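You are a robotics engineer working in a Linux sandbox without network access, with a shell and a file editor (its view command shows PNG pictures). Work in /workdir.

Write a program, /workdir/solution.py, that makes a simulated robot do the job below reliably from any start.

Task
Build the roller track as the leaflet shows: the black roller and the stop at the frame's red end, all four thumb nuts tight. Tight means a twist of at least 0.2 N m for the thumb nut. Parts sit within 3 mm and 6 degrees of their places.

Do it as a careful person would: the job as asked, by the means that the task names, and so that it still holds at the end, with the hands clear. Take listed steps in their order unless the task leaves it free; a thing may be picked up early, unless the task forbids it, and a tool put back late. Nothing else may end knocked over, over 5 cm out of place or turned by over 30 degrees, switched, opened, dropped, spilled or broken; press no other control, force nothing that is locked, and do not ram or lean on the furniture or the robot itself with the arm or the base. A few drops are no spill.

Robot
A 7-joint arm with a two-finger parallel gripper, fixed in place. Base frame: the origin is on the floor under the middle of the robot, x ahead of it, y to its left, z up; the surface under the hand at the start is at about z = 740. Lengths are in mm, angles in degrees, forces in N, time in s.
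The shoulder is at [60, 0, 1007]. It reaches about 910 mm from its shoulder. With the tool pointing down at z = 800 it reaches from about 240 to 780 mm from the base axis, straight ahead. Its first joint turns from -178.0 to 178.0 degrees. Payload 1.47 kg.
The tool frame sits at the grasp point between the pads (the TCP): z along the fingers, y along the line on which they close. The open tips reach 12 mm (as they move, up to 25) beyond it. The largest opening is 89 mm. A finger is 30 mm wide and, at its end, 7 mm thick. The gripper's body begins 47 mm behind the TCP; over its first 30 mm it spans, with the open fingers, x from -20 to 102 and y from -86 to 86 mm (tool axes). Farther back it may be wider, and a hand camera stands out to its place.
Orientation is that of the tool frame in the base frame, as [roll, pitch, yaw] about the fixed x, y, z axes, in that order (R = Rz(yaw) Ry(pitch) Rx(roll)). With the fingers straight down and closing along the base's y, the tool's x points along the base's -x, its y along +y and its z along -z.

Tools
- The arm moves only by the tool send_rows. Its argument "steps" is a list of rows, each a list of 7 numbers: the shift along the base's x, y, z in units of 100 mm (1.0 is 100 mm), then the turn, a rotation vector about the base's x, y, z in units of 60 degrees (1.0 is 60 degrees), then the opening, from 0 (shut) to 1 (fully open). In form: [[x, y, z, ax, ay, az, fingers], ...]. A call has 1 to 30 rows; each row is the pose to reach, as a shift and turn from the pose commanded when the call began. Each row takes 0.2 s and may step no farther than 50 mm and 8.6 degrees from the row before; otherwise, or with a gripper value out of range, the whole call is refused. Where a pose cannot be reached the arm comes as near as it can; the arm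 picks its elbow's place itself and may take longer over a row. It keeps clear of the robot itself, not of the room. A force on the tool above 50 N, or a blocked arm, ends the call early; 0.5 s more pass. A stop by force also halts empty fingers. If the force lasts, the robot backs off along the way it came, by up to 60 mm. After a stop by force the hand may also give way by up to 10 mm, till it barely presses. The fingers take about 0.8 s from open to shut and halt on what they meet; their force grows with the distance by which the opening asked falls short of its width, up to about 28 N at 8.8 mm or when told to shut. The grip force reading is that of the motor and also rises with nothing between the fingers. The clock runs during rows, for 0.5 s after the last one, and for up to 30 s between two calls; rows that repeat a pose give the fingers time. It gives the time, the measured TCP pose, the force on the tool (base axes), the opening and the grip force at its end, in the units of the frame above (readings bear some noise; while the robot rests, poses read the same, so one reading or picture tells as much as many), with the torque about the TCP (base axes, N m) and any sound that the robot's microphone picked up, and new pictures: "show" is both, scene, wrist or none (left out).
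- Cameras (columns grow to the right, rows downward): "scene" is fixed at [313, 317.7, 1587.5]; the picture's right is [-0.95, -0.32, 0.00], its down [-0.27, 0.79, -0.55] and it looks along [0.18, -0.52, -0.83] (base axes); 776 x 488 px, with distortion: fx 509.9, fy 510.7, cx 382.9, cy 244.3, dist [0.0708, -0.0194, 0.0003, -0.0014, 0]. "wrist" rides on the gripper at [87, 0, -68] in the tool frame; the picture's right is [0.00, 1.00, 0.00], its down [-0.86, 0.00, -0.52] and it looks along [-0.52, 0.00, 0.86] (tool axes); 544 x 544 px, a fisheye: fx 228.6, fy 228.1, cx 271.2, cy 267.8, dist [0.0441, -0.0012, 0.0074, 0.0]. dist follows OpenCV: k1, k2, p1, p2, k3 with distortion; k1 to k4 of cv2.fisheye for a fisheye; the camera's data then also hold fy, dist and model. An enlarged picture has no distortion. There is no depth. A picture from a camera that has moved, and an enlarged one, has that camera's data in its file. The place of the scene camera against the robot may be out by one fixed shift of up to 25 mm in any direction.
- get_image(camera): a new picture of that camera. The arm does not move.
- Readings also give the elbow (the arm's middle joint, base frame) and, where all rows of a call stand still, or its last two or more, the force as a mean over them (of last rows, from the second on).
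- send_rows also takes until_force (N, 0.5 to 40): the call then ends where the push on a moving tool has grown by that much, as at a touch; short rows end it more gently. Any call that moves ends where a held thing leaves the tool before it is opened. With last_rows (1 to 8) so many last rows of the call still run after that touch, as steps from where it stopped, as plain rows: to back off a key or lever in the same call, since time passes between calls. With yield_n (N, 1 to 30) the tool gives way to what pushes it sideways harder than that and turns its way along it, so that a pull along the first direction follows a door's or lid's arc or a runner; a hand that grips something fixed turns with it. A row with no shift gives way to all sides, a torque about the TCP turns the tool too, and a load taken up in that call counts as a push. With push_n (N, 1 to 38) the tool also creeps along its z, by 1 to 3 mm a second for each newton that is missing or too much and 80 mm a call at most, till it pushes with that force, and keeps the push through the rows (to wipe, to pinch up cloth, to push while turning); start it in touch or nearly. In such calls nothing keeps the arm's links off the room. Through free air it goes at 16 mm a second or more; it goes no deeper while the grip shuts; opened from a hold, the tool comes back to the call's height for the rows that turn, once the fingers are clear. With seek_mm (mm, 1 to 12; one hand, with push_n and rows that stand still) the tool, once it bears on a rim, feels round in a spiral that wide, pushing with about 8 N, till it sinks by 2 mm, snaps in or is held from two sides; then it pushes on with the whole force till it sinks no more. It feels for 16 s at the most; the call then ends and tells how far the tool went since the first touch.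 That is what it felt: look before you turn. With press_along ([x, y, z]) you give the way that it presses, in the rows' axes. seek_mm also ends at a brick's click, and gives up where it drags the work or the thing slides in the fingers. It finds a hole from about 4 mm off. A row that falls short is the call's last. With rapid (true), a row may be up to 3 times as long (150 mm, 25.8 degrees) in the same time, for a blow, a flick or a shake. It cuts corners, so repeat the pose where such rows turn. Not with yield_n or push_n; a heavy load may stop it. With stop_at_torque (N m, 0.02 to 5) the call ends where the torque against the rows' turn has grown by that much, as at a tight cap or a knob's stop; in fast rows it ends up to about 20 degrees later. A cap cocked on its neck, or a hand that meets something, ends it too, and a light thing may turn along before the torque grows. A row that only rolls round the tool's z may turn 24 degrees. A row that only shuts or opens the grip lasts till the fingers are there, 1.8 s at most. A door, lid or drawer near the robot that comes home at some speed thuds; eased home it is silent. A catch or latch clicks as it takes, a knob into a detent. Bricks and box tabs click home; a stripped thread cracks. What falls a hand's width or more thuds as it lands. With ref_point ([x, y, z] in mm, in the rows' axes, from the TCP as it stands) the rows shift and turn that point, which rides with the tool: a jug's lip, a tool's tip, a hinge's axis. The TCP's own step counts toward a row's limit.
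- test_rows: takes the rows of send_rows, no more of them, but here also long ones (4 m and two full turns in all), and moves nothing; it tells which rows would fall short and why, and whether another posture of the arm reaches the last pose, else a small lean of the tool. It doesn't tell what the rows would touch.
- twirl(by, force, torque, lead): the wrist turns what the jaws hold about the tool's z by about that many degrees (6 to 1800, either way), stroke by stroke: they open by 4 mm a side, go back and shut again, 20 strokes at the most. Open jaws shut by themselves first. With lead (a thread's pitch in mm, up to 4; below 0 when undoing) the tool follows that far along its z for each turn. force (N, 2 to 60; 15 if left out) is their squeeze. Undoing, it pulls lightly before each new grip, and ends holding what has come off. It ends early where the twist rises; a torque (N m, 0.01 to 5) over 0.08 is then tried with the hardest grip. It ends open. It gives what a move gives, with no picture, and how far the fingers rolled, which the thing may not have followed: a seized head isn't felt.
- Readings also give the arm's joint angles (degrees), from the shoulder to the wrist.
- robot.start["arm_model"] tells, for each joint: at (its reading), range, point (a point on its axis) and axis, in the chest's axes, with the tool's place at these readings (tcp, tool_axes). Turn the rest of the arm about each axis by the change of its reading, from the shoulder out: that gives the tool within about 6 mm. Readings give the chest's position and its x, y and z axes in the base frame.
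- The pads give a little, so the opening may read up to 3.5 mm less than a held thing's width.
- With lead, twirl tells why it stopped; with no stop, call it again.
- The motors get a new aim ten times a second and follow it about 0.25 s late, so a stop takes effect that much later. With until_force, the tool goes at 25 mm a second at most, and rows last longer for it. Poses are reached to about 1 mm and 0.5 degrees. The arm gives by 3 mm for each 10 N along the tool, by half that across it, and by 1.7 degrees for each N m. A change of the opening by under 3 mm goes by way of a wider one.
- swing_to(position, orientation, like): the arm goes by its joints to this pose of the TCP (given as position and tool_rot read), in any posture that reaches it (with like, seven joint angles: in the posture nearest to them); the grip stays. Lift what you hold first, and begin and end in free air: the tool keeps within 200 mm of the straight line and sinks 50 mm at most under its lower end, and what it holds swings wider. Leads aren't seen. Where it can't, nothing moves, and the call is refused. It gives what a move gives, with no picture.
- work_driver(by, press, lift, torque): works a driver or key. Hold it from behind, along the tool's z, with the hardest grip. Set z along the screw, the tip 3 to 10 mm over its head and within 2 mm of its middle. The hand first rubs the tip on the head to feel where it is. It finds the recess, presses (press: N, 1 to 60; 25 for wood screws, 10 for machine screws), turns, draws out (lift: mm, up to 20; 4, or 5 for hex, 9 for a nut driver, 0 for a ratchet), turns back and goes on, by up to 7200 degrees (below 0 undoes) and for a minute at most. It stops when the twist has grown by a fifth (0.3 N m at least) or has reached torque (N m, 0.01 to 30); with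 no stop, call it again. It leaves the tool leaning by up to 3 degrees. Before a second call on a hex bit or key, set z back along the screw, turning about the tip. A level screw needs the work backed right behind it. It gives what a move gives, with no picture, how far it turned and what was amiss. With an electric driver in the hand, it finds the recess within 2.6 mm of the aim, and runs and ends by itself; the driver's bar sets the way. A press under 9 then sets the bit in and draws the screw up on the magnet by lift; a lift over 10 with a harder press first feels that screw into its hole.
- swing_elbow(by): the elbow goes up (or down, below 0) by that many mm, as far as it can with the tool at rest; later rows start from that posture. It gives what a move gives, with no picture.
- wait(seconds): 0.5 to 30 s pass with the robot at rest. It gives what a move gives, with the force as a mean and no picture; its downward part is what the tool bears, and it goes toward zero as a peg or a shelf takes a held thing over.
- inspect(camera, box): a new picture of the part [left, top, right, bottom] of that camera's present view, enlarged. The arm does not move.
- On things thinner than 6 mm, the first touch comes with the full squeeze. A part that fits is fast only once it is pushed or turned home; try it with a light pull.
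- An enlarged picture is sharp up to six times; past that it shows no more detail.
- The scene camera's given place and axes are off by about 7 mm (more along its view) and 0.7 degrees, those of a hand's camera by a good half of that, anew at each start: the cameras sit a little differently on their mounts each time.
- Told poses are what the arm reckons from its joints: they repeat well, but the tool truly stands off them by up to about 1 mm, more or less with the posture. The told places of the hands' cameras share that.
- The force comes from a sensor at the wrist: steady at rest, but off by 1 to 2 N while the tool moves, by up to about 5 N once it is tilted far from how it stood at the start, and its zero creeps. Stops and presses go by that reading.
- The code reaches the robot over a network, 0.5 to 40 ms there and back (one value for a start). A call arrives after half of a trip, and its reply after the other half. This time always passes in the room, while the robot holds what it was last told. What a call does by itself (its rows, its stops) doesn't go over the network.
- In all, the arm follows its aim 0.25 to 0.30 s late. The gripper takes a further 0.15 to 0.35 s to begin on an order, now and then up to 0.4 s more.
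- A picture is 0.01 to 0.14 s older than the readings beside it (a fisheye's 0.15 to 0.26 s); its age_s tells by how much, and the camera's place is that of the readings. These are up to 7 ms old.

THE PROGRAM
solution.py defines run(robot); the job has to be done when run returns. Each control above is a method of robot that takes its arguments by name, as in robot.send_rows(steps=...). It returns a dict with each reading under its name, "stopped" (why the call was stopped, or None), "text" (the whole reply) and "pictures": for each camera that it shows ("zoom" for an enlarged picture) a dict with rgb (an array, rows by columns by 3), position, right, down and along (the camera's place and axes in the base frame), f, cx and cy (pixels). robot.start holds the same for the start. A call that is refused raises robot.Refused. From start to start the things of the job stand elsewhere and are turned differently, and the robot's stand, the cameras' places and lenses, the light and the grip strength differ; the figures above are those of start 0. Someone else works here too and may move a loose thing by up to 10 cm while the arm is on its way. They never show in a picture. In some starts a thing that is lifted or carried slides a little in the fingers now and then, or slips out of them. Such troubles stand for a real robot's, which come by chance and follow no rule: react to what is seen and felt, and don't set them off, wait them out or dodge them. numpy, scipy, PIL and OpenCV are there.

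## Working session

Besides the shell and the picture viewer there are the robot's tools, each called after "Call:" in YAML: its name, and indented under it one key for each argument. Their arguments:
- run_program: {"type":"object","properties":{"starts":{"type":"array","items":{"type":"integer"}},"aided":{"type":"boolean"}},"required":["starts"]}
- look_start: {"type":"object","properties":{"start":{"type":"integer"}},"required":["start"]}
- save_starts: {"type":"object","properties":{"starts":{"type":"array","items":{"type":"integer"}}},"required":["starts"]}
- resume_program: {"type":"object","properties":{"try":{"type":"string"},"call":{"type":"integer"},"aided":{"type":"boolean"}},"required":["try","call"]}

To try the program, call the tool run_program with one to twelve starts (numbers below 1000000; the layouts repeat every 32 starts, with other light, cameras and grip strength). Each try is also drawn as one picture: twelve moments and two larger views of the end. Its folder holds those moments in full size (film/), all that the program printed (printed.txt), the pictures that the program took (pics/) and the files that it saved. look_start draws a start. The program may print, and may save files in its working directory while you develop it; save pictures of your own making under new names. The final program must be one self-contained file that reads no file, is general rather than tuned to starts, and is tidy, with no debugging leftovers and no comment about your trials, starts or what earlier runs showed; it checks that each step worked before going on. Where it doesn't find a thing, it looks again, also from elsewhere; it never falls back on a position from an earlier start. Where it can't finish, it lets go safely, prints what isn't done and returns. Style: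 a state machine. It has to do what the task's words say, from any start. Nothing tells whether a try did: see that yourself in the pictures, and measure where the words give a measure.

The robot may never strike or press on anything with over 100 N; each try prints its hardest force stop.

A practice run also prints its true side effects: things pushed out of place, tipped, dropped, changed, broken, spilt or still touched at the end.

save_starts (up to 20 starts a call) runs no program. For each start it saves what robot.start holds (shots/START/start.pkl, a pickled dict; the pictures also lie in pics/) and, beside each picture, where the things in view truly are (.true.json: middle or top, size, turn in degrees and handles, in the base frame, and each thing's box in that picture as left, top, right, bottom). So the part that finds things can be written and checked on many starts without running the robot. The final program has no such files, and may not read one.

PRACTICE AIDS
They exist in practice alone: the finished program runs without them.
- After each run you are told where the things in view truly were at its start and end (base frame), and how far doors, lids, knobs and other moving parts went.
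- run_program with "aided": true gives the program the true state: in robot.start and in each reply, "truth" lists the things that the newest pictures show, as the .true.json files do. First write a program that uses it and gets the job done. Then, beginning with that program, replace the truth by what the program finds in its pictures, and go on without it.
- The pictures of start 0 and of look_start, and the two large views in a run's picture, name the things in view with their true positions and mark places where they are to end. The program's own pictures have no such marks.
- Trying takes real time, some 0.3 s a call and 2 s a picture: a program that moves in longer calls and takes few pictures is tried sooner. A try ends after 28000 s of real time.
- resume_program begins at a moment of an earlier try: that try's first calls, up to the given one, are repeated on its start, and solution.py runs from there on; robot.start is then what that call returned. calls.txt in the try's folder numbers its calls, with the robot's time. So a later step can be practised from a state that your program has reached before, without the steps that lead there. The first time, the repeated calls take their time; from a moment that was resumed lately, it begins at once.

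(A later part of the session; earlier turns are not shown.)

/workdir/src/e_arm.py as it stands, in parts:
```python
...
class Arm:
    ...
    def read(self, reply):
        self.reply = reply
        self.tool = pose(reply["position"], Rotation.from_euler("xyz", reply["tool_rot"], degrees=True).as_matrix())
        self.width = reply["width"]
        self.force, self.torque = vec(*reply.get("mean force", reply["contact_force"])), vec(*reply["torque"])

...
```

```bash
cd /workdir; cat src/e_arm.py src/f_scene.py
```

```text
# --------------------------------------------------------------------------------------
# The arm and its camera.
# --------------------------------------------------------------------------------------
FULL_OPENING = 89.0


class Setback(Exception):
    """A step went otherwise than planned."""


class Arm:
    def __init__(self, robot):
        self.robot = robot
        self.read(robot.start)
        self.aim, self.opening = self.tool, self.width
        self.mount, self.table = np.zeros(6), vec(105, 145, 115)

    def read(self, reply):
        self.reply = reply
        self.tool = pose(reply["position"], Rotation.from_euler("xyz", reply["tool_rot"], degrees=True).as_matrix())
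        self.width = reply["width"]
        self.force, self.torque = vec(*reply.get("mean force", reply["contact_force"])), vec(*reply["torque"])

    def send(self, poses, rest=0, **options):
        """Runs through the poses and rests for some rows; False where the robot ended the move early."""
        poses = list(poses) + [poses[-1]] * rest
        while poses:
            rows, last = [], np.zeros(3)
            for goal in poses[:30]:
                rotvec = rotvec_of(goal[:3, :3] @ self.aim[:3, :3].T)
                last = min(rotvec, rotvec - 360 * unit(rotvec), key=lambda v: norm(v - last))
                rows.append([*(goal[:3, 3] - self.aim[:3, 3]) / 100, *last / 60, self.opening / FULL_OPENING])
            self.read(self.robot.send_rows(steps=np.array(rows).tolist(), **options))
            self.aim, poses = goal, poses[30:]
            distance, angle = gap(self.tool, self.aim)
            if self.reply["stopped"] or distance > 6 or angle > 3:
                self.aim = self.tool
                return False
        return True

    def settle(self):
        """In free air the hand stands where it is commanded, but for some friction; giving way shifts the command."""
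        distance, angle = gap(self.tool, self.aim)
        self.aim = self.tool if distance > 1.5 or angle > 0.8 else straight(self.aim, self.tool, distance / 1.9 + 1e-6)[0]

    def line(self, goal, step=45.0, **options):
        return self.send(straight(self.aim, goal, step), **options)

    def press(self, goal, force):
        """Goes slowly down to a pose, giving way sideways, until the push grows to a force."""
        self.line(goal, 2.0, yield_n=2, until_force=force)
        self.aim = self.tool if self.reply["stopped"] else pose((*self.tool[:2, 3], goal[2, 3]), self.tool[:3, :3])

    def grip(self, opening):
        self.opening = float(np.clip(opening, 0, FULL_OPENING))
        return self.send([self.aim])

    def swing(self, goal):
        """Goes by the joints to a high pose, with the elbow up and the wrist untwisted."""
        orientation = Rotation.from_matrix(goal[:3, :3]).as_euler("xyz", degrees=True)
        like = [azimuth(place_of(goal)), 0, 0, 100, 0, 100, 0]
        self.read(self.robot.swing_to(position=place_of(goal).tolist(), orientation=orientation.tolist(), like=like))
        self.aim = self.tool if self.reply["stopped"] else goal

    def look(self):
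        picture = self.robot.get_image(camera="wrist")["pictures"]["wrist"]
        table = table_colour(picture["rgb"])
        self.table = self.table if table is None else table
        return View(picture, self.table, self.mount, self.tool, self.width)


# --------------------------------------------------------------------------------------
# What stands where, as far as the pictures have shown it.
# --------------------------------------------------------------------------------------
HALF_TURN = flat_pose(0, 0, 0, 180)
EITHER_WAY = np.eye(4), HALF_TURN
ALL_YAWS = np.arange(0, 180, 3)


def apart(a, b):
    return norm((place_of(a) - place_of(b))[:2])


def sight(view, shape, guesses, others=(), reaches=(20, 12, 6, 3, 2)):
    """The distinct poses near guesses at which a shape that lies flat fits the picture; the best first."""
    found = []
    fits = [fit(view, shape, guess, on_table(), others, reaches) for guess in guesses]
    for attempt in sorted(fits, key=lambda attempt: -attempt.support):
        if attempt.share > 0.55 and all(apart(attempt.where, other.where) > 20 for other in found):
            found.append(attempt)
    return found


def candidates(view, marks, centre, span, count=3, variants=(np.eye(4),), yaws=ALL_YAWS):
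    return [guess @ variant for guess, _ in search(view, marks, centre, span, yaws)[:count] for variant in variants]


def redness(view, frame):
    pixels = view.project(apply(frame, grid(np.arange(166, 186, 3), (-100, -90, -80, 80, 90, 100), FRAME_TOP)))
    return float((view.sample(view.score(RED), pixels) * view.shows(pixels)).sum())


class Scene:
    def __init__(self):
        self.frame, self.track = None, FRAME
        self.fixtures, self.loose = {}, []
        self.racked = [None] * len(RACK_PLACES)

    def built(self):
        return [] if self.frame is None else [(self.track, self.frame)]

    def things(self, but=None):
        parts = [(part.kind.shape, part.where) for part in self.loose if part is not but]
        return self.built() + list(self.fixtures.values()) + parts

    def see_frame(self, view, others=()):
        """The frame's pose in this picture, which shares the errors of the arm's present posture."""
        found = fit(view, self.track, self.frame, (20, 20, 1, 0.1, 0.1, 6), others)
        if found.share < 0.55:
            guesses = candidates(view, FRAME_MARKS, place_of(self.frame), 130, variants=EITHER_WAY)
            guesses = [guess for guess in guesses if gap(guess, self.frame)[1] < 90]
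            found = next(iter(sight(view, self.track, guesses, others)), None)
            if not found:
                raise Setback("the frame is not to be seen")
        self.frame = levelled(found.where)
        return found.where

    def see_leaflet(self, view):
        centre = place_of(self.frame)
        outward = azimuth(centre)
        found = search(view, LEAFLET_MARKS, centre + 200 * toward(outward), 250, outward - 90 + np.arange(-60, 61, 3))
        if found:
            self.fixtures["leaflet"] = LEAFLET, found[0][0] @ LEAFLET_LEAN

    def see_rack(self, view, centre, span):
        """Finds the rack; its slots look alike, so each pose is weighed against those a slot farther on."""
        known = [self.fixtures["rack"][1]] if "rack" in self.fixtures else []
        found = sight(view, FULL_RACK, known) or sight(view, FULL_RACK, candidates(view, RACK_MARKS, centre, span))
        if not found:
            return False
        best = found[0]
        for shift in (53, -53, 106, -106):
            other = fit(view, FULL_RACK, found[0].where @ pose((0, shift, 0)), on_table(), (), (4, 2))
            best = other if other.support > best.support + 6 * len(known) else best
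        rack = min((best.where @ way for way in EITHER_WAY), key=lambda where: sum(gap(where, k)[1] for k in known))
        self.fixtures["rack"] = RACK, levelled(rack)
        return True

    def see_racked(self, view):
        """Notes for each slot in plain view whether a steel roller, the black one or none lies in it."""
        rack, eye = self.fixtures["rack"][1], place_of(view.camera)
        for k, place in enumerate(RACK_PLACES):
            where = rack @ place
            facing = unit(np.cross(where[:3, 0], np.cross(eye - place_of(where), where[:3, 0])))
            points = apply(where, grid(np.linspace(-55, 55, 12), (-4, 0, 4), 0)) + 13 * unit(facing + UP)
            behind = cast([(STEEL_ROLLER, rack @ other) for other in RACK_PLACES if other is not place], eye, points)[1]
            pixels = view.project(points[view.shows(view.project(points)) & (behind == NOTHING)])
            if len(pixels) >= 9:
                wood, table, black = (view.sample(view.score(colour), pixels).mean() for colour in (WOOD, NOTHING, BLACK))
                self.racked[k] = None if wood + table > 0.6 else BLACK_KIND if black > 0.65 else STEEL_KIND

    def see_parts(self, view, kind, centre, span):
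        """Brings up to date where the loose parts of a kind lie near a point."""
        if kind in (STEEL_KIND, BLACK_KIND):
            if self.see_rack(view, centre, span + 160):
                self.see_racked(view)
                rack = self.fixtures["rack"][1]
                self.loose = [part for part in self.loose if part.slot is None]
                self.loose += [Part(own, rack @ RACK_PLACES[k], k) for k, own in enumerate(self.racked) if own]
            return
        others = self.built()
        if kind is STOP_KIND:
            found = sight(view, STOP_IN_HOLDER, candidates(view, STOP_MARKS, centre, span), others)[:1]
            if found:
                self.fixtures["holder"] = HOLDER, found[0].where
            poses = [attempt.where @ pose(7 * UP) for attempt in found]
        elif kind is RAIL_KIND:
            others += [(p.kind.shape, p.where) for p in self.loose if p.kind is STOP_KIND] + list(self.fixtures.values())
            guesses = candidates(view, RAIL_MARKS, centre, span, 4, [way @ pose((0, -17, 0)) for way in EITHER_WAY])
            poses = [attempt.where for attempt in sight(view, RAIL, guesses, others)]
        else:
            found = sight(view, NUT, candidates(view, NUT_MARKS, centre, span, 8, yaws=[0]), others, (6, 3, 2))
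            poses = [attempt.where for attempt in found if attempt.share > 0.7]
        poses = [where for where in poses if (np.abs(apply(inverse(self.frame), place_of(where))[:2]) > (178, 111)).any()]

        def outdated(part):
            seen_again = any(apart(part.where, where) < 25 for where in poses)
            return part.kind is kind and (seen_again or norm((place_of(part.where) - centre)[:2]) < span / 2)

        self.loose = [part for part in self.loose if not outdated(part)] + [Part(kind, where) for where in poses]

    def see_seated(self, view, kind, seat):
        """A part on its seat, or caught high above it at one end or both: what the picture bears out best."""
        frame = self.see_frame(view, [(kind.shape, self.frame @ seat)])
        pitch = np.degrees(kind.entry / kind.span) if kind.span else 0
        lifts = (0, 0), (kind.entry / 2, pitch), (kind.entry / 2, -pitch), (kind.entry, 0)
        fits = [fit(view, kind.shape, frame @ seat @ screw((0, 0, z, 0, angle, 0)), (2, 0.7, 0.1, 0.1, 0.1, 0.4),
                    [(self.track, frame)], (5, 3, 2)) for z, angle in lifts]
        best = max(fits, key=lambda found: found.share + 0.1 * (found is fits[0]))
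        return best, best is fits[0] and best.share > 0.5

    def taken(self, part):
        self.loose.remove(part)
        if part.slot is not None:
            self.racked[part.slot] = None
```

```bash
cd /workdir; cat src/g_machine.py; cat dev/trace.py dev/use.py dev/sum.py dev/show.sh dev/build.sh dev/held.py
```

```text
# --------------------------------------------------------------------------------------
# The job, as a state machine. Each state is a method that returns the next state.
# --------------------------------------------------------------------------------------
FREE_Z = TABLE_Z + 140
TIGHT = 0.2
NUT_TRAVEL = 6.0
MOST_SETBACKS = 6


def overview(around, out):
    return tool_pose(SHOULDER * (1, 1, 0) + out * toward(around) + 1130 * UP, around, 25)


class Builder:
    def __init__(self, robot):
        self.arm, self.scene = Arm(robot), Scene()
        self.steps, self.step, self.setbacks = [], None, 0
        self.grip, self.held, self.goal, self.strokes = None, None, None, None

    def run(self):
        state = self.find_frame
        while state:
            try:
                state = state()
            except Setback as setback:
                print(f"Setback at {self.step.name if self.step else 'the start'}: {setback}.")
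                self.setbacks += 1
                state = self.recover

    # ---- Moves ----

    def move(self, poses, **options):
        if not self.arm.send(poses, **options):
            raise Setback(self.arm.reply["stopped"] or "the arm fell short")

    def glide(self, poses):
        """A move in free air that ends at rest."""
        self.move(poses, rest=2)
        self.arm.settle()

    def rise(self, height):
        self.glide(straight(self.arm.aim, drawn_in(shifted(self.arm.aim, height * UP)), 25))

    def travel(self, goal):
        """Rises clear of things, goes across and comes down to a pose."""
        arm, points = self.arm, hand_points(self.arm.width)
        if self.held is not None:
            points = np.concatenate([points, apply(self.held, outline(self.step.kind.shape))])

        def raised(tool):
            if self.held is None:
                return drawn_in(shifted(tool, max(0, FREE_Z - tool[2, 3]) * UP))
            return drawn_in(shifted(tool, max(0, TABLE_Z + self.step.kind.carry_z - (tool @ self.held)[2, 3]) * UP))

        distance, angle = gap(arm.aim, goal)
        if distance < 15 and angle < 10:
            return self.glide(straight(arm.aim, goal))
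        start, end = raised(arm.aim), raised(goal)
        self.glide(straight(arm.aim, start) + route(start, end, points, self.tall()) + straight(end, goal))

    def tall(self):
        return [thing for name, thing in self.scene.fixtures.items() if name == "leaflet"]

    def holding(self):
        return self.held is not None and abs(self.arm.width - self.step.kind.width) < 2.5

    # ---- States: finding things ----

    def find_frame(self):
        arm = self.arm
        arm.line(drawn_in(shifted(arm.aim, max(0, 1110 - arm.aim[2, 3]) * UP)))
        start = azimuth(place_of(arm.tool))
        for around in sorted((-60, -25, 10, 45, 80), key=lambda angle: abs(angle - start / 2)):
            arm.swing(overview(around, 400))
            arm.send([arm.aim], rest=1)
            found = search(arm.look(), FRAME_MARKS, SHOULDER + 550 * toward(around), 450, ALL_YAWS)
            if found and found[0][1] > 0.7:
                self.scene.frame = found[0][0]
                return self.calibrate
        raise Setback("the frame was not found")

    def calibrate(self):
        """Looks at the frame from several sides, to learn where the camera truly sits on the hand."""
        arm, frame, views = self.arm, self.scene.frame, []
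        if frame[:3, 1] @ (place_of(frame) - SHOULDER) < 0:
            frame = frame @ HALF_TURN
        for x, y, z, yaw, pitch in ((0, -40, 200, 90, 25), (-60, -40, 160, 170, 0), (-130, 0, 150, 90, 0),
                                    (130, 0, 150, 90, 0), (60, -40, 160, 10, 0)):
            self.travel(drawn_in(frame @ tool_pose((x, y, z), yaw, pitch)))
            views.append(arm.look())
        guesses = candidates(views[0], FRAME_MARKS, place_of(frame), 130, 1, EITHER_WAY)
        if not guesses:
            raise Setback("the frame is not to be seen")
        mount, found = calibrate(views, max(guesses, key=lambda where: sum(redness(view, where) for view in views)))
        if found.share < 0.6:
            raise Setback("the views of the frame don't agree")
        arm.mount, self.scene.frame, self.setbacks = mount, found.where, 0
        self.steps = leaflet_steps(np.sign(found.where[:3, 1] @ (place_of(found.where) - SHOULDER)))
        return self.survey

    def survey(self):
        scene, centre = self.scene, place_of(self.scene.frame)
        self.travel(overview(azimuth(centre), radius(centre) - 90))
        view = self.arm.look()
        scene.see_frame(view)
        scene.see_leaflet(view)
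        for kind, span in ((STEEL_KIND, 360), (STOP_KIND, 640), (RAIL_KIND, 600), (NUT_KIND, 340)):
            scene.see_parts(view, kind, centre, span)
        return self.choose

    def choose(self):
        self.step = next((step for step in self.steps if not step.done), None)
        return self.approach if self.step else self.finish

    # ---- States: bringing a part to its seat ----

    def plan_grip(self, near=None):
        """The best grip on a part for this step; one at the pose already gone for comes first."""
        scene, step = self.scene, self.step

        def remoteness(part):
            return radius(place_of(part.where)) - (1000 if near is not None and apart(part.where, near) < 25 else 0)

        parts = sorted((part for part in scene.loose if part.kind is step.kind), key=remoteness)
        seat_things = scene.built() + list(scene.fixtures.values())
        for part in parts:
            grip = grips(part, scene.frame @ step.seat, scene.things(part), seat_things)
            if grip:
                return grip
        raise Setback("no such part was found within reach")

    def approach(self):
        """Goes over the part and looks, until the hand stands where the picture says it should."""
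        arm, kind = self.arm, self.step.kind
        arm.opening = kind.opening
        self.grip = self.plan_grip()
        for _ in range(4):
            over = self.grip.over()
            self.travel(over)
            self.scene.see_parts(arm.look(), kind, place_of(self.grip.part.where), 130)
            self.grip = self.plan_grip(self.grip.part.where)
            distance, angle = gap(over, self.grip.over())
            if distance < 20 and angle < 20:
                return self.take
        raise Setback("the part doesn't stay in one place")

    def take(self):
        arm, kind, grip = self.arm, self.step.kind, self.grip
        self.glide(straight(arm.aim, shifted(grip.pick, 36 * grip.up)))
        self.move(straight(arm.aim, grip.pick, 5), until_force=8)
        arm.grip(0)
        self.held = grip.held
        if not self.holding():
            raise Setback("the fingers didn't close on the part")
        self.scene.taken(grip.part)
        self.move(straight(arm.aim, shifted(grip.pick, 30 * grip.up), 10))
        return self.align

    def see_held(self, view):
        """Measures how the part sits in the fingers."""
        found = fit_held(view, self.step.kind.shape, self.arm.tool @ self.held)
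        if not self.holding() or found.share < 0.55:
            raise Setback("the part is not to be seen in the fingers")
        self.held = inverse(self.arm.tool) @ found.where
        return self.step.kind.shape, found.where

    def align(self):
        """Carries the part over its seat, and measures it and the frame in one picture."""
        def aim_at(frame):
            self.goal = frame @ self.step.seat @ flat_pose(0, 0, 0, self.grip.turn) @ inverse(self.held)
            return drawn_in(shifted(self.goal, (self.step.kind.entry + 14) * UP))

        hover = aim_at(self.scene.frame)
        for _ in range(4):
            self.travel(hover)
            view = self.arm.look()
            hover = aim_at(self.scene.see_frame(view, [self.see_held(view)]))
            distance, angle = gap(self.arm.aim, hover)
            if distance < 3 and angle < 2.5:
                return self.insert
        raise Setback("the part doesn't come to rest over its seat")

    def insert(self):
        """Lowers the part, giving way sideways to slopes, until it bears at the depth of its seat."""
        arm, kind, goal = self.arm, self.step.kind, self.goal
        self.glide(straight(arm.aim, shifted(goal, (kind.entry + 3) * UP)))
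        arm.press(shifted(goal, -2.5 * UP), 14)
        if not self.holding():
            raise Setback("the part left the fingers")
        if arm.tool[2, 3] - goal[2, 3] > 2.8:
            raise Setback("the part doesn't go onto its seat")
        return self.release

    def release(self):
        self.arm.grip(self.step.kind.loosened)
        self.held = None
        return self.screw_on if self.step.kind is NUT_KIND else self.check

    def check(self):
        """Steps back and sees whether the part sits where the leaflet has it."""
        scene, step = self.scene, self.step
        self.rise(45)
        view = self.arm.look()
        seat = shifted(step.seat, -NUT_TRAVEL * UP) if step.kind is NUT_KIND else step.seat
        found, seated = scene.see_seated(view, step.kind, seat)
        if not seated:
            print("NOT SEATED", step.name)
        scene.track = scene.track.joined(step.kind.shape, seat, step.kind is RAIL_KIND)
        step.done, self.setbacks = True, 0
        return self.choose

    # ---- States: the thumb nuts ----

    def stroke(self, first, last, lift=0.0, side=0.0, step=20.0):
        """Poses that turn the hand about the stud from one yaw to another."""
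        yaws = np.linspace(first, last, int(abs(first - last) / step) + 2)[1:]
        return [shifted(self.strokes.pose(yaw), lift * UP + side * toward(yaw + 90)) for yaw in yaws]

    def wind_back(self, to):
        """Lets go of the nut and turns the open hand back."""
        now = self.strokes.yaw(self.arm.aim)
        self.arm.grip(NUT_KIND.loosened)
        self.move(self.stroke(now, to, 2) + self.stroke(to, to, 0.8), rest=1, rapid=True)

    def twist(self):
        """The torque about the stud's axis that the hand feels."""
        arm = self.arm
        return arm.torque[2] + np.cross(place_of(arm.tool) - self.strokes.centre, arm.force)[2] / 1000

    def screw_on(self):
        """Runs the nut down stroke by stroke until it bears on the rail."""
        arm, stud = self.arm, place_of(self.arm.tool @ self.grip.held)
        strokes = self.strokes = plan_strokes(place_of(self.scene.frame @ self.step.seat), self.tall())
        if not strokes:
            raise Setback("the nut is out of reach")
        self.rise(30)
        self.travel(drawn_in(shifted(strokes.pose(strokes.first), 30 * UP)))
        self.move(straight(arm.aim, shifted(strokes.pose(strokes.first), 0.8 * UP), 5), until_force=8)
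        turned = 0
        while turned < 3600:
            idle = arm.force
            arm.grip(0)
            if abs(arm.width - NUT_KIND.width) > 2.5:
                raise Setback("the nut is not on its stud")
            strokes.centre = strokes.centre + 0.07 * (arm.force - idle) * (1, 1, 0)
            free = arm.send(self.stroke(strokes.first, strokes.last), rapid=True, stop_at_torque=0.12)
            turned += max(strokes.first - strokes.yaw(arm.tool), 60)
            self.wind_back(strokes.first)
            if not free and turned > 1800:
                return self.tighten
        raise Setback("the nut doesn't come to bear")

    def tighten(self):
        """Turns on in short steps, leaning on one pad for more friction, until the pads slip on the nut."""
        arm, strokes, best = self.arm, self.strokes, 0.0
        for _ in range(4):
            idle = self.twist()
            arm.grip(0)
            for goal in self.stroke(strokes.first, strokes.first - 60, 0, 1.5, 8):
                arm.send([goal])
                best = max(best, self.twist() - idle)
            self.wind_back(strokes.first)
            if best > 1.4 * TIGHT:
                break
        if best < 1.1 * TIGHT:
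            raise Setback(f"the nut took only {best:.2f} N m")
        return self.check

    # ---- States: when something went wrong, and the end ----

    def recover(self):
        arm = self.arm
        if self.holding():
            arm.line(drawn_in(shifted(arm.aim, 20 * UP)), 10)
            return self.align if self.setbacks <= MOST_SETBACKS else self.put_down
        self.held = None
        arm.grip(self.step.kind.loosened if self.step else FULL_OPENING)
        arm.line(drawn_in(shifted(arm.aim, 60 * UP)), 20)
        if self.setbacks > MOST_SETBACKS:
            return self.finish
        return self.survey if self.steps else self.find_frame

    def put_down(self):
        """Takes the part back to where it lay."""
        arm, grip = self.arm, self.grip
        goal = grip.pick @ grip.held @ inverse(self.held)
        self.travel(drawn_in(shifted(goal, 34 * grip.up)))
        arm.press(shifted(goal, -2 * grip.up), 8)
        arm.grip(self.step.kind.opening)
        self.held = None
        return self.recover

    def finish(self):
        arm = self.arm
        arm.line(drawn_in(shifted(arm.aim, max(0, 950 - arm.aim[2, 3]) * UP)))
        for step in self.steps:
            if not step.done:
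                print(f"Not done: {step.name}.")
        return None


def run(robot):
    Builder(robot).run()


# ======== practice-only tracing ========
import os, pickle, time, traceback
np.set_printoptions(precision=2, suppress=True, linewidth=250)
LOG = open('log.txt', 'w')
LOOKS = []
def P(*a): print(*a, file=LOG, flush=True)
def fmt(w): return '(%.1f %.1f %.1f | %.2f %.2f %.2f)' % (*place_of(w), *Rotation.from_matrix(w[:3, :3]).as_euler('xyz', degrees=True))
class Spy:
    def __init__(s, robot): s.r = robot; s.start = robot.start; s.Refused = robot.Refused; s.n = 0; s.last = None
    def __getattr__(s, name):
        def call(**k):
            out = getattr(s.r, name)(**k); s.n += 1; s.last = out; return out
        return call
_send, _look, _fit, _cal = Arm.send, Arm.look, fit, calibrate
def send(a, poses, rest=0, **o):
    ok = _send(a, poses, rest, **o); l = a.reply; g = poses[-1]
    P('  #%d t%.1f n%d' % (a.robot.n, l['time'], len(poses)), ' '.join('%s=%s' % (k[:9], v) for k, v in o.items()), place_of(a.tool).round(1), np.round(tool_angles(a.tool), 1), 'e', (place_of(a.tool) - place_of(g)).round(1), 'F', a.force.round(1), 'T', a.torque, 'w', a.width, l['grip_force'], 'q', np.round(l['joint angles']).astype(int), 'S%.0f' % stretch(a.tool), '' if ok else 'STOP ' + (l['stopped'] or 'short')[:90], l.get('sound', ''))
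    if 'yield_n' in o and not TOLD: TOLD.append(1); P(l['text'])
    return ok
TOLD = []
def look(a):
    v = _look(a); tr = a.robot.last.get('truth'); S = B.scene
    LOOKS.append(dict(n=a.robot.n, tool=a.tool, width=a.width, mount=a.mount, table=a.table, truth=tr, state=B.state, step=B.step.name if B.step else '', held=B.held, frame=S.frame,
                      fixtures={k: w for k, (_, w) in S.fixtures.items()}, loose=[(p.kind.name, p.where, p.slot) for p in S.loose], done=[s.done for s in B.steps]))
    pickle.dump(LOOKS, open('looks.pkl', 'wb')); P('  #%d LOOK %d' % (a.robot.n, len(LOOKS) - 1)); return v
DEPTH = [0]
def logged(f, tag):
    def g(view, shape, guess, *a, **k):
        DEPTH[0] += 1; t0 = time.process_time()
        try: r = f(view, shape, guess, *a, **k)
        finally: DEPTH[0] -= 1
        name = next((n for n, s in globals().items() if s is shape), 'track' if shape is B.scene.track else 'joined')
        if not DEPTH[0]: P('     ', tag, name, 'q%.2f s%.0f' % (r.share, r.support), fmt(r.where), 'moved', fmt(inverse(guess) @ r.where), '%.1fs' % (time.process_time() - t0))
        return r
    return g
fit, fit_held = logged(fit, 'fit'), logged(fit_held, 'held')
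Scene.see_rack = (lambda f: lambda *a: (DEPTH.__setitem__(0, 1), f(*a), DEPTH.__setitem__(0, 0))[1])(Scene.see_rack)
_pr = print
def print(*a, **k): _pr(*a, **(k or dict(file=LOG, flush=True)))
def calibrate(views, frame):
    m, f = _cal(views, frame); P('      cal', m, fmt(f.where), f.share); return m, f
_ps = plan_strokes
def plan_strokes(*a):
    r = _ps(*a); P('      strokes', r); return r
Arm.send, Arm.look = send, look
def traced(name):
    f = getattr(Builder, name)
    def g(b):
        b.state = name; P('==', name, '|', b.step.name if b.step else '', '' if b.held is None else 'held ' + fmt(inverse(b.held)))
        try: return f(b)
        except Setback as e: P('!! SETBACK', e); raise
    setattr(Builder, name, g)
import inspect as _i
_src = ['find_frame', 'calibrate', 'survey', 'approach', 'take', 'align', 'insert', 'release', 'screw_on', 'tighten', 'recover', 'finish', 'put_down', 'check', 'inspect', 'fetch', 'hunt', 'set_right']
for _n in _src:
    if hasattr(Builder, _n): traced(_n)
def run(robot):
    global B
    B = Builder(Spy(robot)); B.state = ''
    try: B.run()
    except Exception: P(traceback.format_exc()); _pr(traceback.format_exc()[-400:])
    P('END', B.arm.reply['time']); _pr('done', sum(s.done for s in B.steps))
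import glob,pickle,sys,time,os
from PIL import Image
for _f in sorted(glob.glob('/workdir/src/*.py')): exec(compile(open(_f).read(),_f,'exec'))
np.set_printoptions(precision=2,suppress=True,linewidth=200)
def load(d):
    L=pickle.load(open(f'/workdir/runs/{d}/log.pkl','rb'))
    T=None
    if isinstance(L,tuple): L,T=L
    V=[]; tc=None
    for l in L:
        c=table_colour(l[1]['rgb']); tc=c if c is not None else tc
        v=View(l[1],tc,np.zeros(6),pose(l[2],l[3]),l[5] if len(l)>5 else 89); v.tag=l[0]; v.truth=l[4]; V.append(v)
    return V,T
def draw(view,things,others=(),scale=2,im=None,crop=None):
    if im is None: im=cv2.resize(view.picture['rgb'],None,fx=scale,fy=scale,interpolation=cv2.INTER_CUBIC)
    for shape,where in things:
        P,N,C=visible_edges(view,shape,where,others)
        if not len(P): continue
        px=view.project(apply(where,P)); o=find_edges(view,px,N,C,3)
        for p,x in zip(px,o):
            c=(0,255,0) if abs(x)<0.6 else (255,255,0) if abs(x)<1.2 else (255,0,0) if np.isfinite(x) else (255,0,255)
            cv2.circle(im,tuple(np.round(((p+.5)*scale-.5)*16).astype(int).tolist()),16,c,-1,cv2.LINE_AA,4)
    return im
def tile(ims,cols,out='/workdir/v/a.png'):
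    h=max(i.shape[0] for i in ims);w=max(i.shape[1] for i in ims)
    M=np.zeros((-(-len(ims)//cols)*h,cols*w,3),np.uint8)
    for k,i in enumerate(ims):
        if i.dtype!=np.uint8: i=np.clip(i*255,0,255).astype(np.uint8)
        if i.ndim==2: i=np.dstack([i]*3)
        M[k//cols*h:k//cols*h+i.shape[0],k%cols*w:k%cols*w+i.shape[1]]=i
    Image.fromarray(M).save(out)
def rect(view,W,xr,yr,res=0.25,grid=10):
    xs=np.arange(xr[0],xr[1],res); ys=np.arange(yr[1],yr[0],-res)
    X,Y=np.meshgrid(xs,ys)
    uv=view.project(apply(W,np.dstack([X,Y,0*X]))).astype(np.float32)
    im=cv2.remap(view.picture['rgb'],uv[...,0],uv[...,1],cv2.INTER_CUBIC).copy()
    if grid:
        for x in np.arange(np.ceil(xr[0]/grid)*grid,xr[1],grid):
            u=int(round((x-xr[0])/res)); im[::4,min(u,im.shape[1]-1)]=(255,0,255); cv2.putText(im,'%g'%x,(u+1,10),0,.35,(255,255,0))
        for y in np.arange(np.ceil(yr[0]/grid)*grid,yr[1],grid):
            v=int(round((yr[1]-y)/res)); im[min(v,im.shape[0]-1),::4]=(255,0,255); cv2.putText(im,'%g'%y,(1,v-1),0,.35,(255,255,0))
    return im
def tpose(t,z=740,dyaw=0): return flat_pose(*t['centre'][:2],z,t['yaw']+dyaw)
import json
def looks(d):
    """Views of a traced run, each with .info (the tracer's record)."""
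    L=pickle.load(open(f'/workdir/runs/{d}/looks.pkl','rb')); V=[]
    files=[f for f in sorted(glob.glob(f'/workdir/runs/{d}/pics/*_wrist.png'),key=lambda f:int(os.path.basename(f).split('_')[0])) if not f.endswith('/000_wrist.png')]
    byn={int(os.path.basename(f).split('_')[0]):f for f in files}
    for k,l in enumerate(L):
        f=files[k] if len(files)>=len(L) else None
        if f is None: break
        p=json.load(open(f[:-3]+'json')); p['rgb']=np.array(Image.open(f).convert('RGB'))
        v=View(p,l['table'],l['mount'],l['tool'],l['width']); v.info=l; v.file=f; V.append(v)
    return V
def near(truth,name,p):
    c=[t for t in truth or [] if name in t['name']]
    return min(c,key=lambda t:norm(np.subtract(t['centre'],p))) if c else None
def far_of(F): return np.sign(F[:3,1]@(place_of(F)-SHOULDER))
def step_of(i): return next(s for s in leaflet_steps(far_of(i['frame'])) if s.name==i['step'])
def track_of(i):
    t=FRAME
    for s,d in zip(leaflet_steps(far_of(i['frame'])),i['done']):
        if d: t=t.joined(s.kind.shape,shifted(s.seat,-6*UP) if s.kind is NUT_KIND else s.seat,s.kind is RAIL_KIND)
    return t
def six(w): return np.r_[place_of(w),rotvec_of(w[:3,:3])]
import sys,glob,re
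for d in sorted(glob.glob(f'/workdir/runs/{sys.argv[1]}_start*'),key=lambda s:int(s.split('start')[-1])):
    try: L=open(d+'/log.txt').read().split('\n')
    except Exception: print(d,'no log'); continue
    out=[];last=None
    for n,l in enumerate(L):
        if l.startswith(('Setback','NOT SEATED','Traceback')) or l.startswith('Not done') and not L[n-1].startswith('Not done'):
            t=l.replace('Setback at ','').replace('steel roller in ','').replace('thumb nut on the','nut').replace('rail at the ','').replace('stopped in ','')[:95]
            if t==last: out[-1]+='+' if len(out[-1])<120 else ''
            else: out.append(f'L{n} {t}')
            last=t
    print(d.split('/')[-1],next((l for l in L[::-1] if l.startswith('END')),'?'),*out,sep='\n   ' if out else ' ')
#!/bin/bash
# show.sh run pattern_from [n lines]: compact log excerpt
awk -v p="$2" -v n="${3:-30}" 'f==0&&$0~p{f=1} f&&c++<n' /workdir/runs/$1/log.txt | sed -E 's/ +/ /g; s/\[ /[/g; s/ \]/]/g; s/stopped in row/row/; s/-0\.00/0/g; s/0\.00/0/g' | cut -c1-${W:-200}
#!/bin/bash
# build.sh [extra files]: solution.py from src, with practice-only files appended
cd /workdir; cat src/*.py "$@" > solution.py; python3 -c "import ast;ast.parse(open('/workdir/solution.py').read())" && wc -l solution.py
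# held.py run:look ... : overlays of the held part and the frame
exec(open('/workdir/dev/use.py').read())
ims=[]
for a in sys.argv[1:]:
    d,k=a.split(':'); v=looks(d)[int(k)]; i=v.info; st=step_of(i); S=Scene(); S.frame=i['frame']; S.track=track_of(i)
    if i['held'] is not None:
        h=fit_held(v,st.kind.shape,v.tool@i['held']); F=S.see_frame(v,[(st.kind.shape,h.where)])
    else:
        h,ok=S.see_seated(v,st.kind,shifted(st.seat,-6*UP) if st.kind is NUT_KIND else st.seat); F=S.frame
    print(a,'q%.2f'%h.share,place_of(h.where),yaw_of(h.where),near(i['truth'],st.kind.name.split()[-1],place_of(h.where)))
    s=1.7 if len(sys.argv)<4 else 1.3
    ims.append(draw(v,[(S.track,F)],[(st.kind.shape,h.where)],scale=s,im=draw(v,[(st.kind.shape,h.where)],scale=s)))
tile(ims,2 if len(ims) in(2,4) else 3)
```

```bash
cd /workdir; python3 - <<'E'
s=open('dev/trace.py').read()
s=s.replace("""            out = getattr(s.r, name)(**k); s.n += 1; s.last = out; return out""","""            if s.last and s.last.get('time', 0) - s.start.get('time', 0) > WATCHDOG: raise RuntimeError('watchdog')
            out = getattr(s.r, name)(**k); s.n += 1; s.last = out; return out""")
s=s.replace("LOOKS = []\n","LOOKS = []\nWATCHDOG = 1600\n")
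open('dev/trace.py','w').write(s)
E
python3 dev/sum.py 016; sed -n 470,600p runs/016_start7/log.txt | sed -E 's/ +/ /g; s/\[ /[/g; s/ \]/]/g; s/stopped in row/row/; s/-0\.00/0/g; s/0\.00/0/g' | cut -c1-210
```

```text
016_start0
   END 276.2
   L337 near rail: the part is not to be seen in the fingers.++++++
   L397 Not done: near rail.
016_start2
   END 336.2
   L166 slot 5: row 7: the held thing left the tool; the commanded pose is now the measured one.
   L354 far rail: the part doesn't stay in one place.
   L434 far rail: the part doesn't go onto its seat.+++++
   L506 Not done: far rail.
016_start3
   END 288.9
   L166 slot 5: row 7: the held thing left the tool; the commanded pose is now the measured one.
   L339 far rail: the part doesn't go onto its seat.++++++
   L423 Not done: far rail.
016_start7
   END 4101.8
   L316 NOT SEATED far rail
   L380 near rail: the part doesn't go onto its seat.++
   L433 near rail: the part doesn't come to rest over its seat.
   L481 nut far red end: row 2: the held thing left the tool; the commanded pose is now the measured on
   L523 nut far red end: row 8: the force on the tool changed by as much as was asked; the commanded po
   L576 nut far red end: the frame is not to be seen.
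   L582 nut far red end: the arm fell short.+++++++++++++++++++++++++++++++++++++++++++++++++++++++++++++++++++++++++++++++
   L12492 Not done: nut far red end.
016_start11
   END 394.6
   L336 near rail: the fingers didn't close on the part.++++++
   L600 Not done: near rail.
016_start23
   END 291.0
   L295 far rail: the part doesn't go onto its seat.
   L351 near rail: the part doesn't go onto its seat.++++++
   L439 Not done: near rail.
 fit NUT q0.15 s-18 (242.1 -58.5 740.0 | 0 0 0) moved (-6.4 -0.8 0.0 | 0 0 0) 0.0s
 fit NUT q0.22 s-14 (242.1 -25.1 740.0 | 0 0 0) moved (-6.3 0.6 0.0 | 0 0 0) 0.0s
 fit NUT q0.14 s-26 (166.9 -17.9 740.0 | 0 0 0) moved (-1.5 -12.2 0.0 | 0 0 0) 0.0s
 fit NUT q0 s0 (216.4 -109.7 740.0 | 0 0 0) moved (0.0 0.0 0.0 | 0 0 0) 0.0s
== take | thumb nut on the far rail at the red end 
 #199 t290.3 n1 [293.2 -50.2 814.5] [-12.3 0.2 -0.1] e [0.8 -0.2 -0.4] F [0.2 -0.2 -0.1] T [-0.02 0.01 0.] w 41.9 0.1 q [6 -34 -23 173 -20 40 14] S170 
 #200 t292.4 n8 until_for=8 [293.4 -50.3 778.8] [-12.3 0.2 -0.1] e [1. -0.3 -0.1] F [0.3 0. 0.] T [0.01 0.04 0.] w 41.9 0.1 q [6 -23 -25 175 -21 27 14] S163 
 #201 t294.1 n1 [293.5 -50.3 778.9] [-12.3 0.2 -0.1] e [1.1 -0.3 -0.] F [0.2 -0. 0.2] T [0.01 0.04 0.] w 26.9 27.6 q [6 -23 -25 175 -21 27 14] S163 
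 #202 t295.5 n4 [292.8 -50. 808.6] [-12.3 0.3 -0.1] e [0.4 -0. -0.3] F [0. 0. 0.1] T [0.01 -0.01 -0.01] w 0.0 13.7 q [5 -32 -23 174 -20 38 14] S168 
== align | thumb nut on the far rail at the red end held (0.0 0.0 38.9 | 180 0 0)
 #203 t296.3 n11 [293.2 -50.2 817.2] [-12.4 0.3 -0.1] e [-335.6 36.6 -41.7] F [0. 0. 0.] T [0.01 0. 0.01] w 0.0 22.5 q [6 -35 -24 173 -21 40 14] S171 STOP row 2: the held thing left the tool; the commanded pose
!! SETBACK row 2: the held thing left the tool; the commanded pose is now the measured one
Setback at thumb nut on the far rail at the red end: row 2: the held thing left the tool; the commanded pose is now the measured one.
== recover | thumb nut on the far rail at the red end held (0.0 0.0 38.9 | 180 0 0)
 #204 t297.6 n1 [291.6 -49.4 816.1] [-12.4 0.3 -0.1] e [-1.6 0.8 -1.1] F [0. -0.2 0.1] T [0.05 -0.01 0.] w 35.8 0.1 q [6 -35 -24 174 -21 40 14] S169 
 #205 t298.8 n3 [291.4 -50. 876.1] [-12.3 0.4 -0.1] e [-1.8 0.2 -1.1] F [0.2 0.5 -0.2] T [-0.07 0.03 0.] w 35.8 0.2 q [6 -46 -20 168 -17 57 14] S196 
== survey | thumb nut on the far rail at the red end 
 #206 t301.5 n9 [427.4 -142.3 1128.7] [-20.8 24.8 -0.3] e [-1.3 0.4 -1.3] F [0.2 -0. 0.5] T [0.04 0. 0.02] w 35.8 0.1 q [4 -38 -18 130 -17 62 13] S384 
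 #207 LOOK 58
 fit track q0.77 s338 (512.1 -173.9 743.3 | 0.01 0.05 78.31) moved (1.2 0.8 3.3 | 0.01 0.05 -0.08) 0.2s
 fit STOP_IN_HOLDER q0 s0 (544.7 -19.2 740.0 | 0 0 171.00) moved (0.0 0.0 0.0 | 0 0 0) 0.0s
 fit STOP_IN_HOLDER q0 s0 (572.7 -27.2 740.0 | 0 0 174.00) moved (0.0 0.0 0.0 | 0 0 0) 0.1s
 fit STOP_IN_HOLDER q0 s0 (516.7 -15.2 740.0 | 0 0 168.00) moved (0.0 0.0 0.0 | 0 0 0) 0.0s
 fit RAIL q1.00 s52 (628.2 -213.2 740.0 | 0 0 78.38) moved (5.2 2.3 -0.0 | 0 0 0.38) 0.1s
 fit RAIL q0 s0 (596.0 -211.7 740.0 | 0 0 -102.00) moved (0.0 0.0 0.0 | 0 0 0) 0.0s
 fit RAIL q1.00 s40 (633.7 -186.0 740.0 | 0 0 78.40) moved (-0.0 3.6 -0.0 | 0 0 0.40) 0.1s
 fit RAIL q0 s0 (604.0 -179.7 740.0 | 0 0 -102.00) moved (0.0 0.0 0.0 | 0 0 0) 0.0s
 fit RAIL q0 s0 (429.3 -174.8 740.0 | 0 0 78.00) moved (0.0 0.0 0.0 | 0 0 0) 0.0s
 fit RAIL q1.00 s51 (396.1 -166.0 740.0 | 0 0 -101.71) moved (-1.7 -0.3 -0.0 | 0 0 0.29) 0.1s
 fit RAIL q0 s0 (621.5 -249.9 740.0 | 0 0 81.00) moved (0.0 0.0 0.0 | 0 0 0) 0.0s
 fit RAIL q0 s0 (587.9 -244.6 740.0 | 0 0 -99.00) moved (0.0 0.0 0.0 | 0 0 0) 0.1s
 fit NUT q0.90 s50 (288.8 -115.9 740.0 | 0 0 -0.02) moved (-3.9 -0.7 0.0 | 0 0 -0.02) 0.0s
 fit NUT q0.52 s16 (846.9 -73.7 740.0 | 0 0 0.01) moved (-1.8 1.5 -0.0 | 0 0 0.01) 0.0s
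 fit NUT q0 s0 (428.7 -299.2 740.0 | 0 0 0) moved (0.0 0.0 0.0 | 0 0 0) 0.0s
 fit NUT q1.00 s29 (329.2 -232.8 740.0 | 0 0 0) moved (0.5 2.4 -0.0 | 0 0 0) 0.0s
 fit NUT q0.40 s6 (762.3 -295.9 740.0 | 0 0 0) moved (1.6 3.3 0.0 | 0 0 0) 0.0s
 fit NUT q0 s0 (464.7 -307.2 740.0 | 0 0 0) moved (0.0 0.0 0.0 | 0 0 0) 0.0s
 fit NUT q0 s0 (444.7 -211.2 740.0 | 0 0 0) moved (0.0 0.0 0.0 | 0 0 0) 0.0s
 fit NUT q0 s0 (548.7 -327.2 740.0 | 0 0 0) moved (0.0 0.0 0.0 | 0 0 0) 0.0s
== approach | thumb nut on the far rail at the red end 
 #208 t306.1 n9 [287.7 -115.5 839.1] [-27. 0.1 -0.] e [-1.1 0.4 0.2] F [0.7 -0.4 -0.5] T [0.04 -0.01 0.] w 41.9 0.1 q [-3 -35 -28 168 -22 46 16] S195 
 #209 LOOK 59
 fit NUT q0.95 s62 (328.5 -232.6 740.0 | 0 0 -0.08) moved (-0.2 -0.6 0.0 | 0 0 -0.08) 0.0s
 fit NUT q0.89 s50 (316.4 -165.9 740.0 | 0 0 -0.07) moved (-0.4 -1.9 0.0 | 0 0 -0.07) 0.0s
 fit NUT q0.78 s46 (288.3 -116.0 740.0 | 0 0 -0.04) moved (-4.5 -0.0 0.0 | 0 0 -0.04) 0.0s
 fit NUT q0.10 s-22 (242.0 -114.1 740.0 | 0 0 0) moved (-6.8 1.8 0.0 | 0 0 0) 0.0s
 fit NUT q0.22 s-12 (306.3 -90.5 740.0 | 0 0 0) moved (5.5 -2.5 -0.0 | 0 0 0) 0.0s
 fit NUT q0.16 s-24 (165.1 -32.6 740.0 | 0 0 0) moved (-3.6 -12.6 0.0 | 0 0 0) 0.0s
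 fit NUT q0.18 s-20 (244.1 -85.6 740.0 | 0 0 0) moved (-4.6 2.4 0.0 | 0 0 0) 0.0s
 fit NUT q0 s0 (224.8 -55.9 740.0 | 0 0 0) moved (0.0 0.0 0.0 | 0 0 0) 0.0s
== take | thumb nut on the far rail at the red end 
 #210 t307.5 n1 [287.9 -115.8 815.3] [-26.9 0.2 -0.] e [-0.4 0.2 0.4] F [0.4 0. -0.] T [-0.01 -0.02 0.] w 41.9 0.0 q [-3 -30 -30 170 -23 39 16] S187 
 #211 t309.7 n8 until_for=8 [289.3 -116.6 789.2] [-26.9 0.4 0.2] e [1. -0.6 10.3] F [0.1 -0.1 0.7] T [0. 0. 0.] w 41.9 0.1 q [-2 -22 -32 171 -23 30 16] S182 STOP row 8: the force on the tool changed by as much 
!! SETBACK row 8: the force on the tool changed by as much as was asked; the commanded pose now lies on the row's line, as far along as the tool got
Setback at thumb nut on the far rail at the red end: row 8: the force on the tool changed by as much as was asked; the commanded pose now lies on the row's line, as far along as the tool got.
== recover | thumb nut on the far rail at the red end 
 #212 t311.4 n1 [289. -115.7 789.] [-27.1 -0.2 -0.] e [-0.3 0.9 -0.2] F [0. -0.1 0.4] T [0.06 0. 0.] w 35.5 0.1 q [-2 -22 -32 171 -23 31 16] S184 
 #213 t312.6 n3 [288.2 -116.2 849.8] [-27.1 0. 0.] e [-1.1 0.4 0.6] F [0.2 -0.4 0.] T [0.05 0.03 0.] w 35.5 0.1 q [-3 -37 -27 167 -21 48 16] S201 
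== survey | thumb nut on the far rail at the red end 
 #214 t315.3 n9 [427.5 -140.9 1130.2] [-21.2 24.4 -0.3] e [-0.6 0.7 0.2] F [0.4 -0.1 0.5] T [0.03 0.04 0.01] w 35.5 0.0 q [4 -37 -17 130 -16 62 14] S387 
 #215 LOOK 60
 fit track q0.80 s363 (512.4 -173.8 745.1 | 0.08 -0.07 78.08) moved (0.2 -0.2 5.1 | 0.08 -0.07 -0.23) 0.2s
 fit STOP_IN_HOLDER q0 s0 (552.1 -21.9 740.0 | 0 0 171.00) moved (0.0 0.0 0.0 | 0 0 0) 0.0s
 fit STOP_IN_HOLDER q0.68 s20 (580.5 -24.3 740.0 | 0 0 168.13) moved (-0.3 -1.7 0.0 | 0 0 -8.87) 0.1s
 fit STOP_IN_HOLDER q0.61 s15 (525.2 -12.7 740.0 | 0 0 168.35) moved (0.3 -5.4 0.0 | 0 0 3.35) 0.1s
 fit RAIL q1.00 s22 (627.7 -213.7 740.0 | 0 0 78.39) moved (3.4 1.8 -0.0 | 0 0 0.39) 0.1s
 fit RAIL q0 s0 (595.5 -210.4 740.0 | 0 0 -102.00) moved (0.0 0.0 0.0 | 0 0 0) 0.0s
 fit RAIL q1.00 s16 (633.7 -184.8 740.0 | 0 0 78.37) moved (-0.0 3.1 -0.0 | 0 0 0.37) 0.1s
 fit RAIL q0 s0 (603.5 -178.4 740.0 | 0 0 -102.00) moved (0.0 0.0 0.0 | 0 0 0) 0.0s
 fit RAIL q0 s0 (428.8 -177.5 740.0 | 0 0 78.00) moved (0.0 0.0 0.0 | 0 0 0) 0.0s
 fit RAIL q1.00 s50 (395.9 -166.1 740.0 | 0 0 -101.77) moved (-4.3 -0.5 -0.0 | 0 0 0.23) 0.1s
 fit RAIL q0 s0 (420.8 -213.5 740.0 | 0 0 78.00) moved (0.0 0.0 0.0 | 0 0 0) 0.0s
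 fit RAIL q0.94 s50 (394.5 -172.7 740.0 | 0 0 -101.75) moved (-34.4 -0.1 -0.0 | 0 0 0.25) 0.1s
 fit NUT q0.95 s54 (288.4 -116.6 740.0 | 0 0 -0.01) moved (0.3 1.3 0.0 | 0 0 -0.01) 0.0s
 fit NUT q0.52 s16 (846.0 -74.5 740.0 | 0 0 0.01) moved (-2.2 3.5 -0.0 | 0 0 0.01) 0.0s
 fit NUT q1.00 s42 (328.9 -233.0 740.0 | 0 0 0) moved (-3.2 1.0 -0.0 | 0 0 0) 0.0s
 fit NUT q0 s0 (424.1 -297.9 740.0 | 0 0 0) moved (0.0 0.0 0.0 | 0 0 0) 0.0s
 fit NUT q0.43 s8 (766.9 -305.6 740.0 | 0 0 0) moved (2.8 -7.7 -0.0 | 0 0 0) 0.0s
 fit NUT q0 s0 (548.1 -321.9 740.0 | 0 0 0) moved (0.0 0.0 0.0 | 0 0 0) 0.0s
 fit NUT q0 s0 (460.1 -305.9 740.0 | 0 0 0) moved (0.0 0.0 0.0 | 0 0 0) 0.0s
 fit NUT q0 s0 (464.1 -121.9 740.0 | 0 0 0) moved (0.0 0.0 0.0 | 0 0 0) 0.0s
== approach | thumb nut on the far rail at the red end 
 #216 t320.1 n9 [288.1 -116.3 838.8] [-27.4 -0.2 -0.1] e [-0.3 0.3 -0.1] F [0.7 -0.2 -0.4] T [0.02 -0.02 0.] w 41.6 0.1 q [-4 -34 -27 168 -21 46 16] S197 
 #217 LOOK 61
 fit NUT q0.97 s62 (328.9 -232.6 740.0 | 0 0 -0.07) moved (0.5 0.0 0.0 | 0 0 -0.07) 0.0s
 fit NUT q0.90 s52 (316.7 -166.1 740.0 | 0 0 -0.08) moved (0.3 -1.4 0.0 | 0 0 -0.08) 0.0s
 fit NUT q0.82 s50 (288.4 -116.5 740.0 | 0 0 -0.06) moved (4.0 0.1 0.0 | 0 0 -0.06) 0.0s
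 fit NUT q0.15 s-16 (241.2 -114.8 740.0 | 0 0 0) moved (-7.2 1.9 0.0 | 0 0 0) 0.0s
 fit NUT q0.31 s-2 (309.3 -89.7 740.0 | 0 0 0) moved (4.9 -5.1 0.0 | 0 0 0) 0.0s
 fit NUT q0.15 s-26 (165.7 -34.7 740.0 | 0 0 0) moved (-2.7 -6.1 0.0 | 0 0 0) 0.0s
 fit NUT q0.28 s-6 (241.3 -84.2 740.0 | 0 0 0) moved (-7.1 4.4 0.0 | 0 0 0) 0.0s
 fit NUT q0 s0 (224.4 -56.6 740.0 | 0 0 0) moved (0.0 0.0 0.0 | 0 0 0) 0.0s
== take | thumb nut on the far rail at the red end 
 #218 t321.4 n1 [287.9 -116.6 815.2] [-27.4 -0.2 -0.1] e [-0.5 -0.1 0.3] F [0.5 -0.2 -0.2] T [0.04 0.02 0.] w 41.6 0.1 q [-4 -29 -28 170 -22 39 16] S189 
 #219 t323.6 n8 until_for=8 [288.3 -116.7 778.8] [-26.8 -0. 0.3] e [-0.1 -0.2 -0.1] F [0.1 0.5 0.] T [-0.06 0.02 0.] w 41.6 0.1 q [-2 -19 -32 171 -22 27 14] S181 
 #220 t325.4 n1 [288.5 -116.6 778.9] [-26.8 0.1 0.3] e [0.1 -0.1 -0.] F [0.1 0.1 0.2] T [0.01 0. 0.] w 26.9 28.0 q [-2 -19 -31 171 -22 27 14] S181 
 #221 t326.8 n4 [288.5 -116.7 808.9] [-26.9 0.1 0.3] e [0.1 -0.2 -0.] F [0. 0.1 -0.2] T [-0.02 0. 0.] w 26.9 27.9 q [-3 -28 -30 170 -23 37 16] S187 
== align | thumb nut on the far rail at the red end held (0.0 0.0 38.9 | 180 0 0)
 #222 t329.9 n11 [629.2 -85.7 859.4] [-11.8 -0.2 0.2] e [0.2 0.3 0.5] F [0.5 -0.2 -0.3] T [0.02 0.06 -0.01] w 25.9 28.4 q [12 29 -24 99 14 55 -6] S510 
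 #223 LOOK 62
 held NUT q0.60 s10 (632.9 -87.1 841.3 | 0.25 19.47 -11.73) moved (4.0 -0.7 20.8 | 0.04 19.27 0) 0.5s
 fit track q0.82 s355 (511.0 -175.3 740.0 | 0.13 0.15 78.26) moved (-1.8 0.9 -0.0 | 0.13 0.15 0.18) 0.1s
 #224 t332.5 n5 [618. -84.4 835.3] [-11.9 19.1 -0.2] e [-0.2 -0.1 0.] F [-1.6 0.2 1.4] T [0.03 0.12 0.01] w 25.9 27.8 q [15 20 -23 124 16 19 -8] S414 
 #225 LOOK 63
 held NUT q0.59 s8 (628.0 -87.5 830.8 | -0.16 8.27 -11.89) moved (0.7 -0.2 11.3 | -0.01 8.10 0) 0.4s
 fit track q0.48 s90 (511.6 -176.0 740.3 | -0.03 -0.10 78.35) moved (-0.5 -0.7 0.3 | -0.03 -0.10 0.08) 0.1s
!! SETBACK the frame is not to be seen
Setback at thumb nut on the far rail at the red end: the frame is not to be seen.
== recover | thumb nut on the far rail at the red end held (-10.9 1.0 2.9 | 179.97 -27.37 0.01)
 #226 t334.0 n2 [618. -84.4 855.3] [-11.9 19.2 -0.2] e [-0.1 -0. 0.] F [-0.1 0.1 -0.2] T [-0.01 -0.02 0.] w 25.9 28.0 q [16 18 -24 124 14 22 -6] S415 
== align | thumb nut on the far rail at the red end held (-10.9 1.0 2.9 | 179.97 -27.37 0.01)
 #227 t335.8 n4 [620.7 -86.4 828.9] [-11.9 28.5 0.2] e [3.8 -2.4 6.] F [3.8 -1.8 8.3] T [-0.03 -0.11 0.] w 25.9 27.8 q [9 20 -14 130 23 2 -14] S383 STOP short 
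!! SETBACK the arm fell short
Setback at thumb nut on the far rail at the red end: the arm fell short.
== recover | thumb nut on the far rail at the red end held (-10.9 1.0 2.9 | 179.97 -27.37 0.01)
 #228 t336.7 n2 [616.3 -83.4 842.1] [-11.7 27.5 0.2] e [-4.4 3. -6.8] F [0.5 0. -0.2] T [0.01 0.06 0.] w 25.9 27.8 q [12 17 -18 131 20 6 -12] S382 STOP short 
== align | thumb nut on the far rail at the red end held (-10.9 1.0 2.9 | 179.97 -27.37 0.01)
 #229 t338.3 n3 [621.2 -85.9 828.6] [-11.8 28. -0.1] e [4.3 -1.9 5.7] F [2.8 -0.9 5.3] T [0. -0.12 0.01] w 25.9 28.0 q [10 20 -15 130 22 3 -13] S385 STOP short 
!! SETBACK the arm fell short
Setback at thumb nut on the far rail at the red end: the arm fell short.
== recover | thumb nut on the far rail at the red end held (-10.9 1.0 2.9 | 179.97 -27.37 0.01)
 #230 t339.2 n2 [617.1 -84.6 843.5] [-11.7 27.2 -0.1] e [-4.1 1.3 -5.1] F [0.3 0. -0.3] T [0.01 0.04 0.] w 25.9 28.1 q [13 18 -20 130 19 7 -11] S384 STOP short 
== align | thumb nut on the far rail at the red end held (-10.9 1.0 2.9 | 179.97 -27.37 0.01)
 #231 t340.8 n3 [620.7 -85.1 828.5] [-11.8 28.4 -0.1] e [3.8 -1.1 5.6] F [3.6 -1.4 6.] T [-0.05 -0.11 0.] w 25.9 28.1 q [10 20 -15 130 22 2 -13] S383 STOP short 
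!! SETBACK the arm fell short
Setback at thumb nut on the far rail at the red end: the arm fell short.
== recover | thumb nut on the far rail at the red end held (-10.9 1.0 2.9 | 179.97 -27.37 0.01)
 #232 t341.7 n2 [617.6 -84.1 842.6] [-11.8 27.5 -0.1] e [-3.1 1. -5.9] F [0.1 0.3 0.] T [-0.03 0.02 -0.02] w 25.9 28.4 q [13 18 -19 130 19 6 -11] S383 STOP short 
== align | thumb nut on the far rail at the red end held (-10.9 1.0 2.9 | 179.97 -27.37 0.01)
 #233 t343.2 n3 [620.1 -85.9 828.7] [-11.8 28.2 -0.2] e [3.2 -1.9 5.8] F [3.4 -1.5 5.8] T [-0.04 -0.12 0.] w 25.9 27.8 q [10 20 -15 130 22 3 -13] S383 STOP short 
!! SETBACK the arm fell short
```

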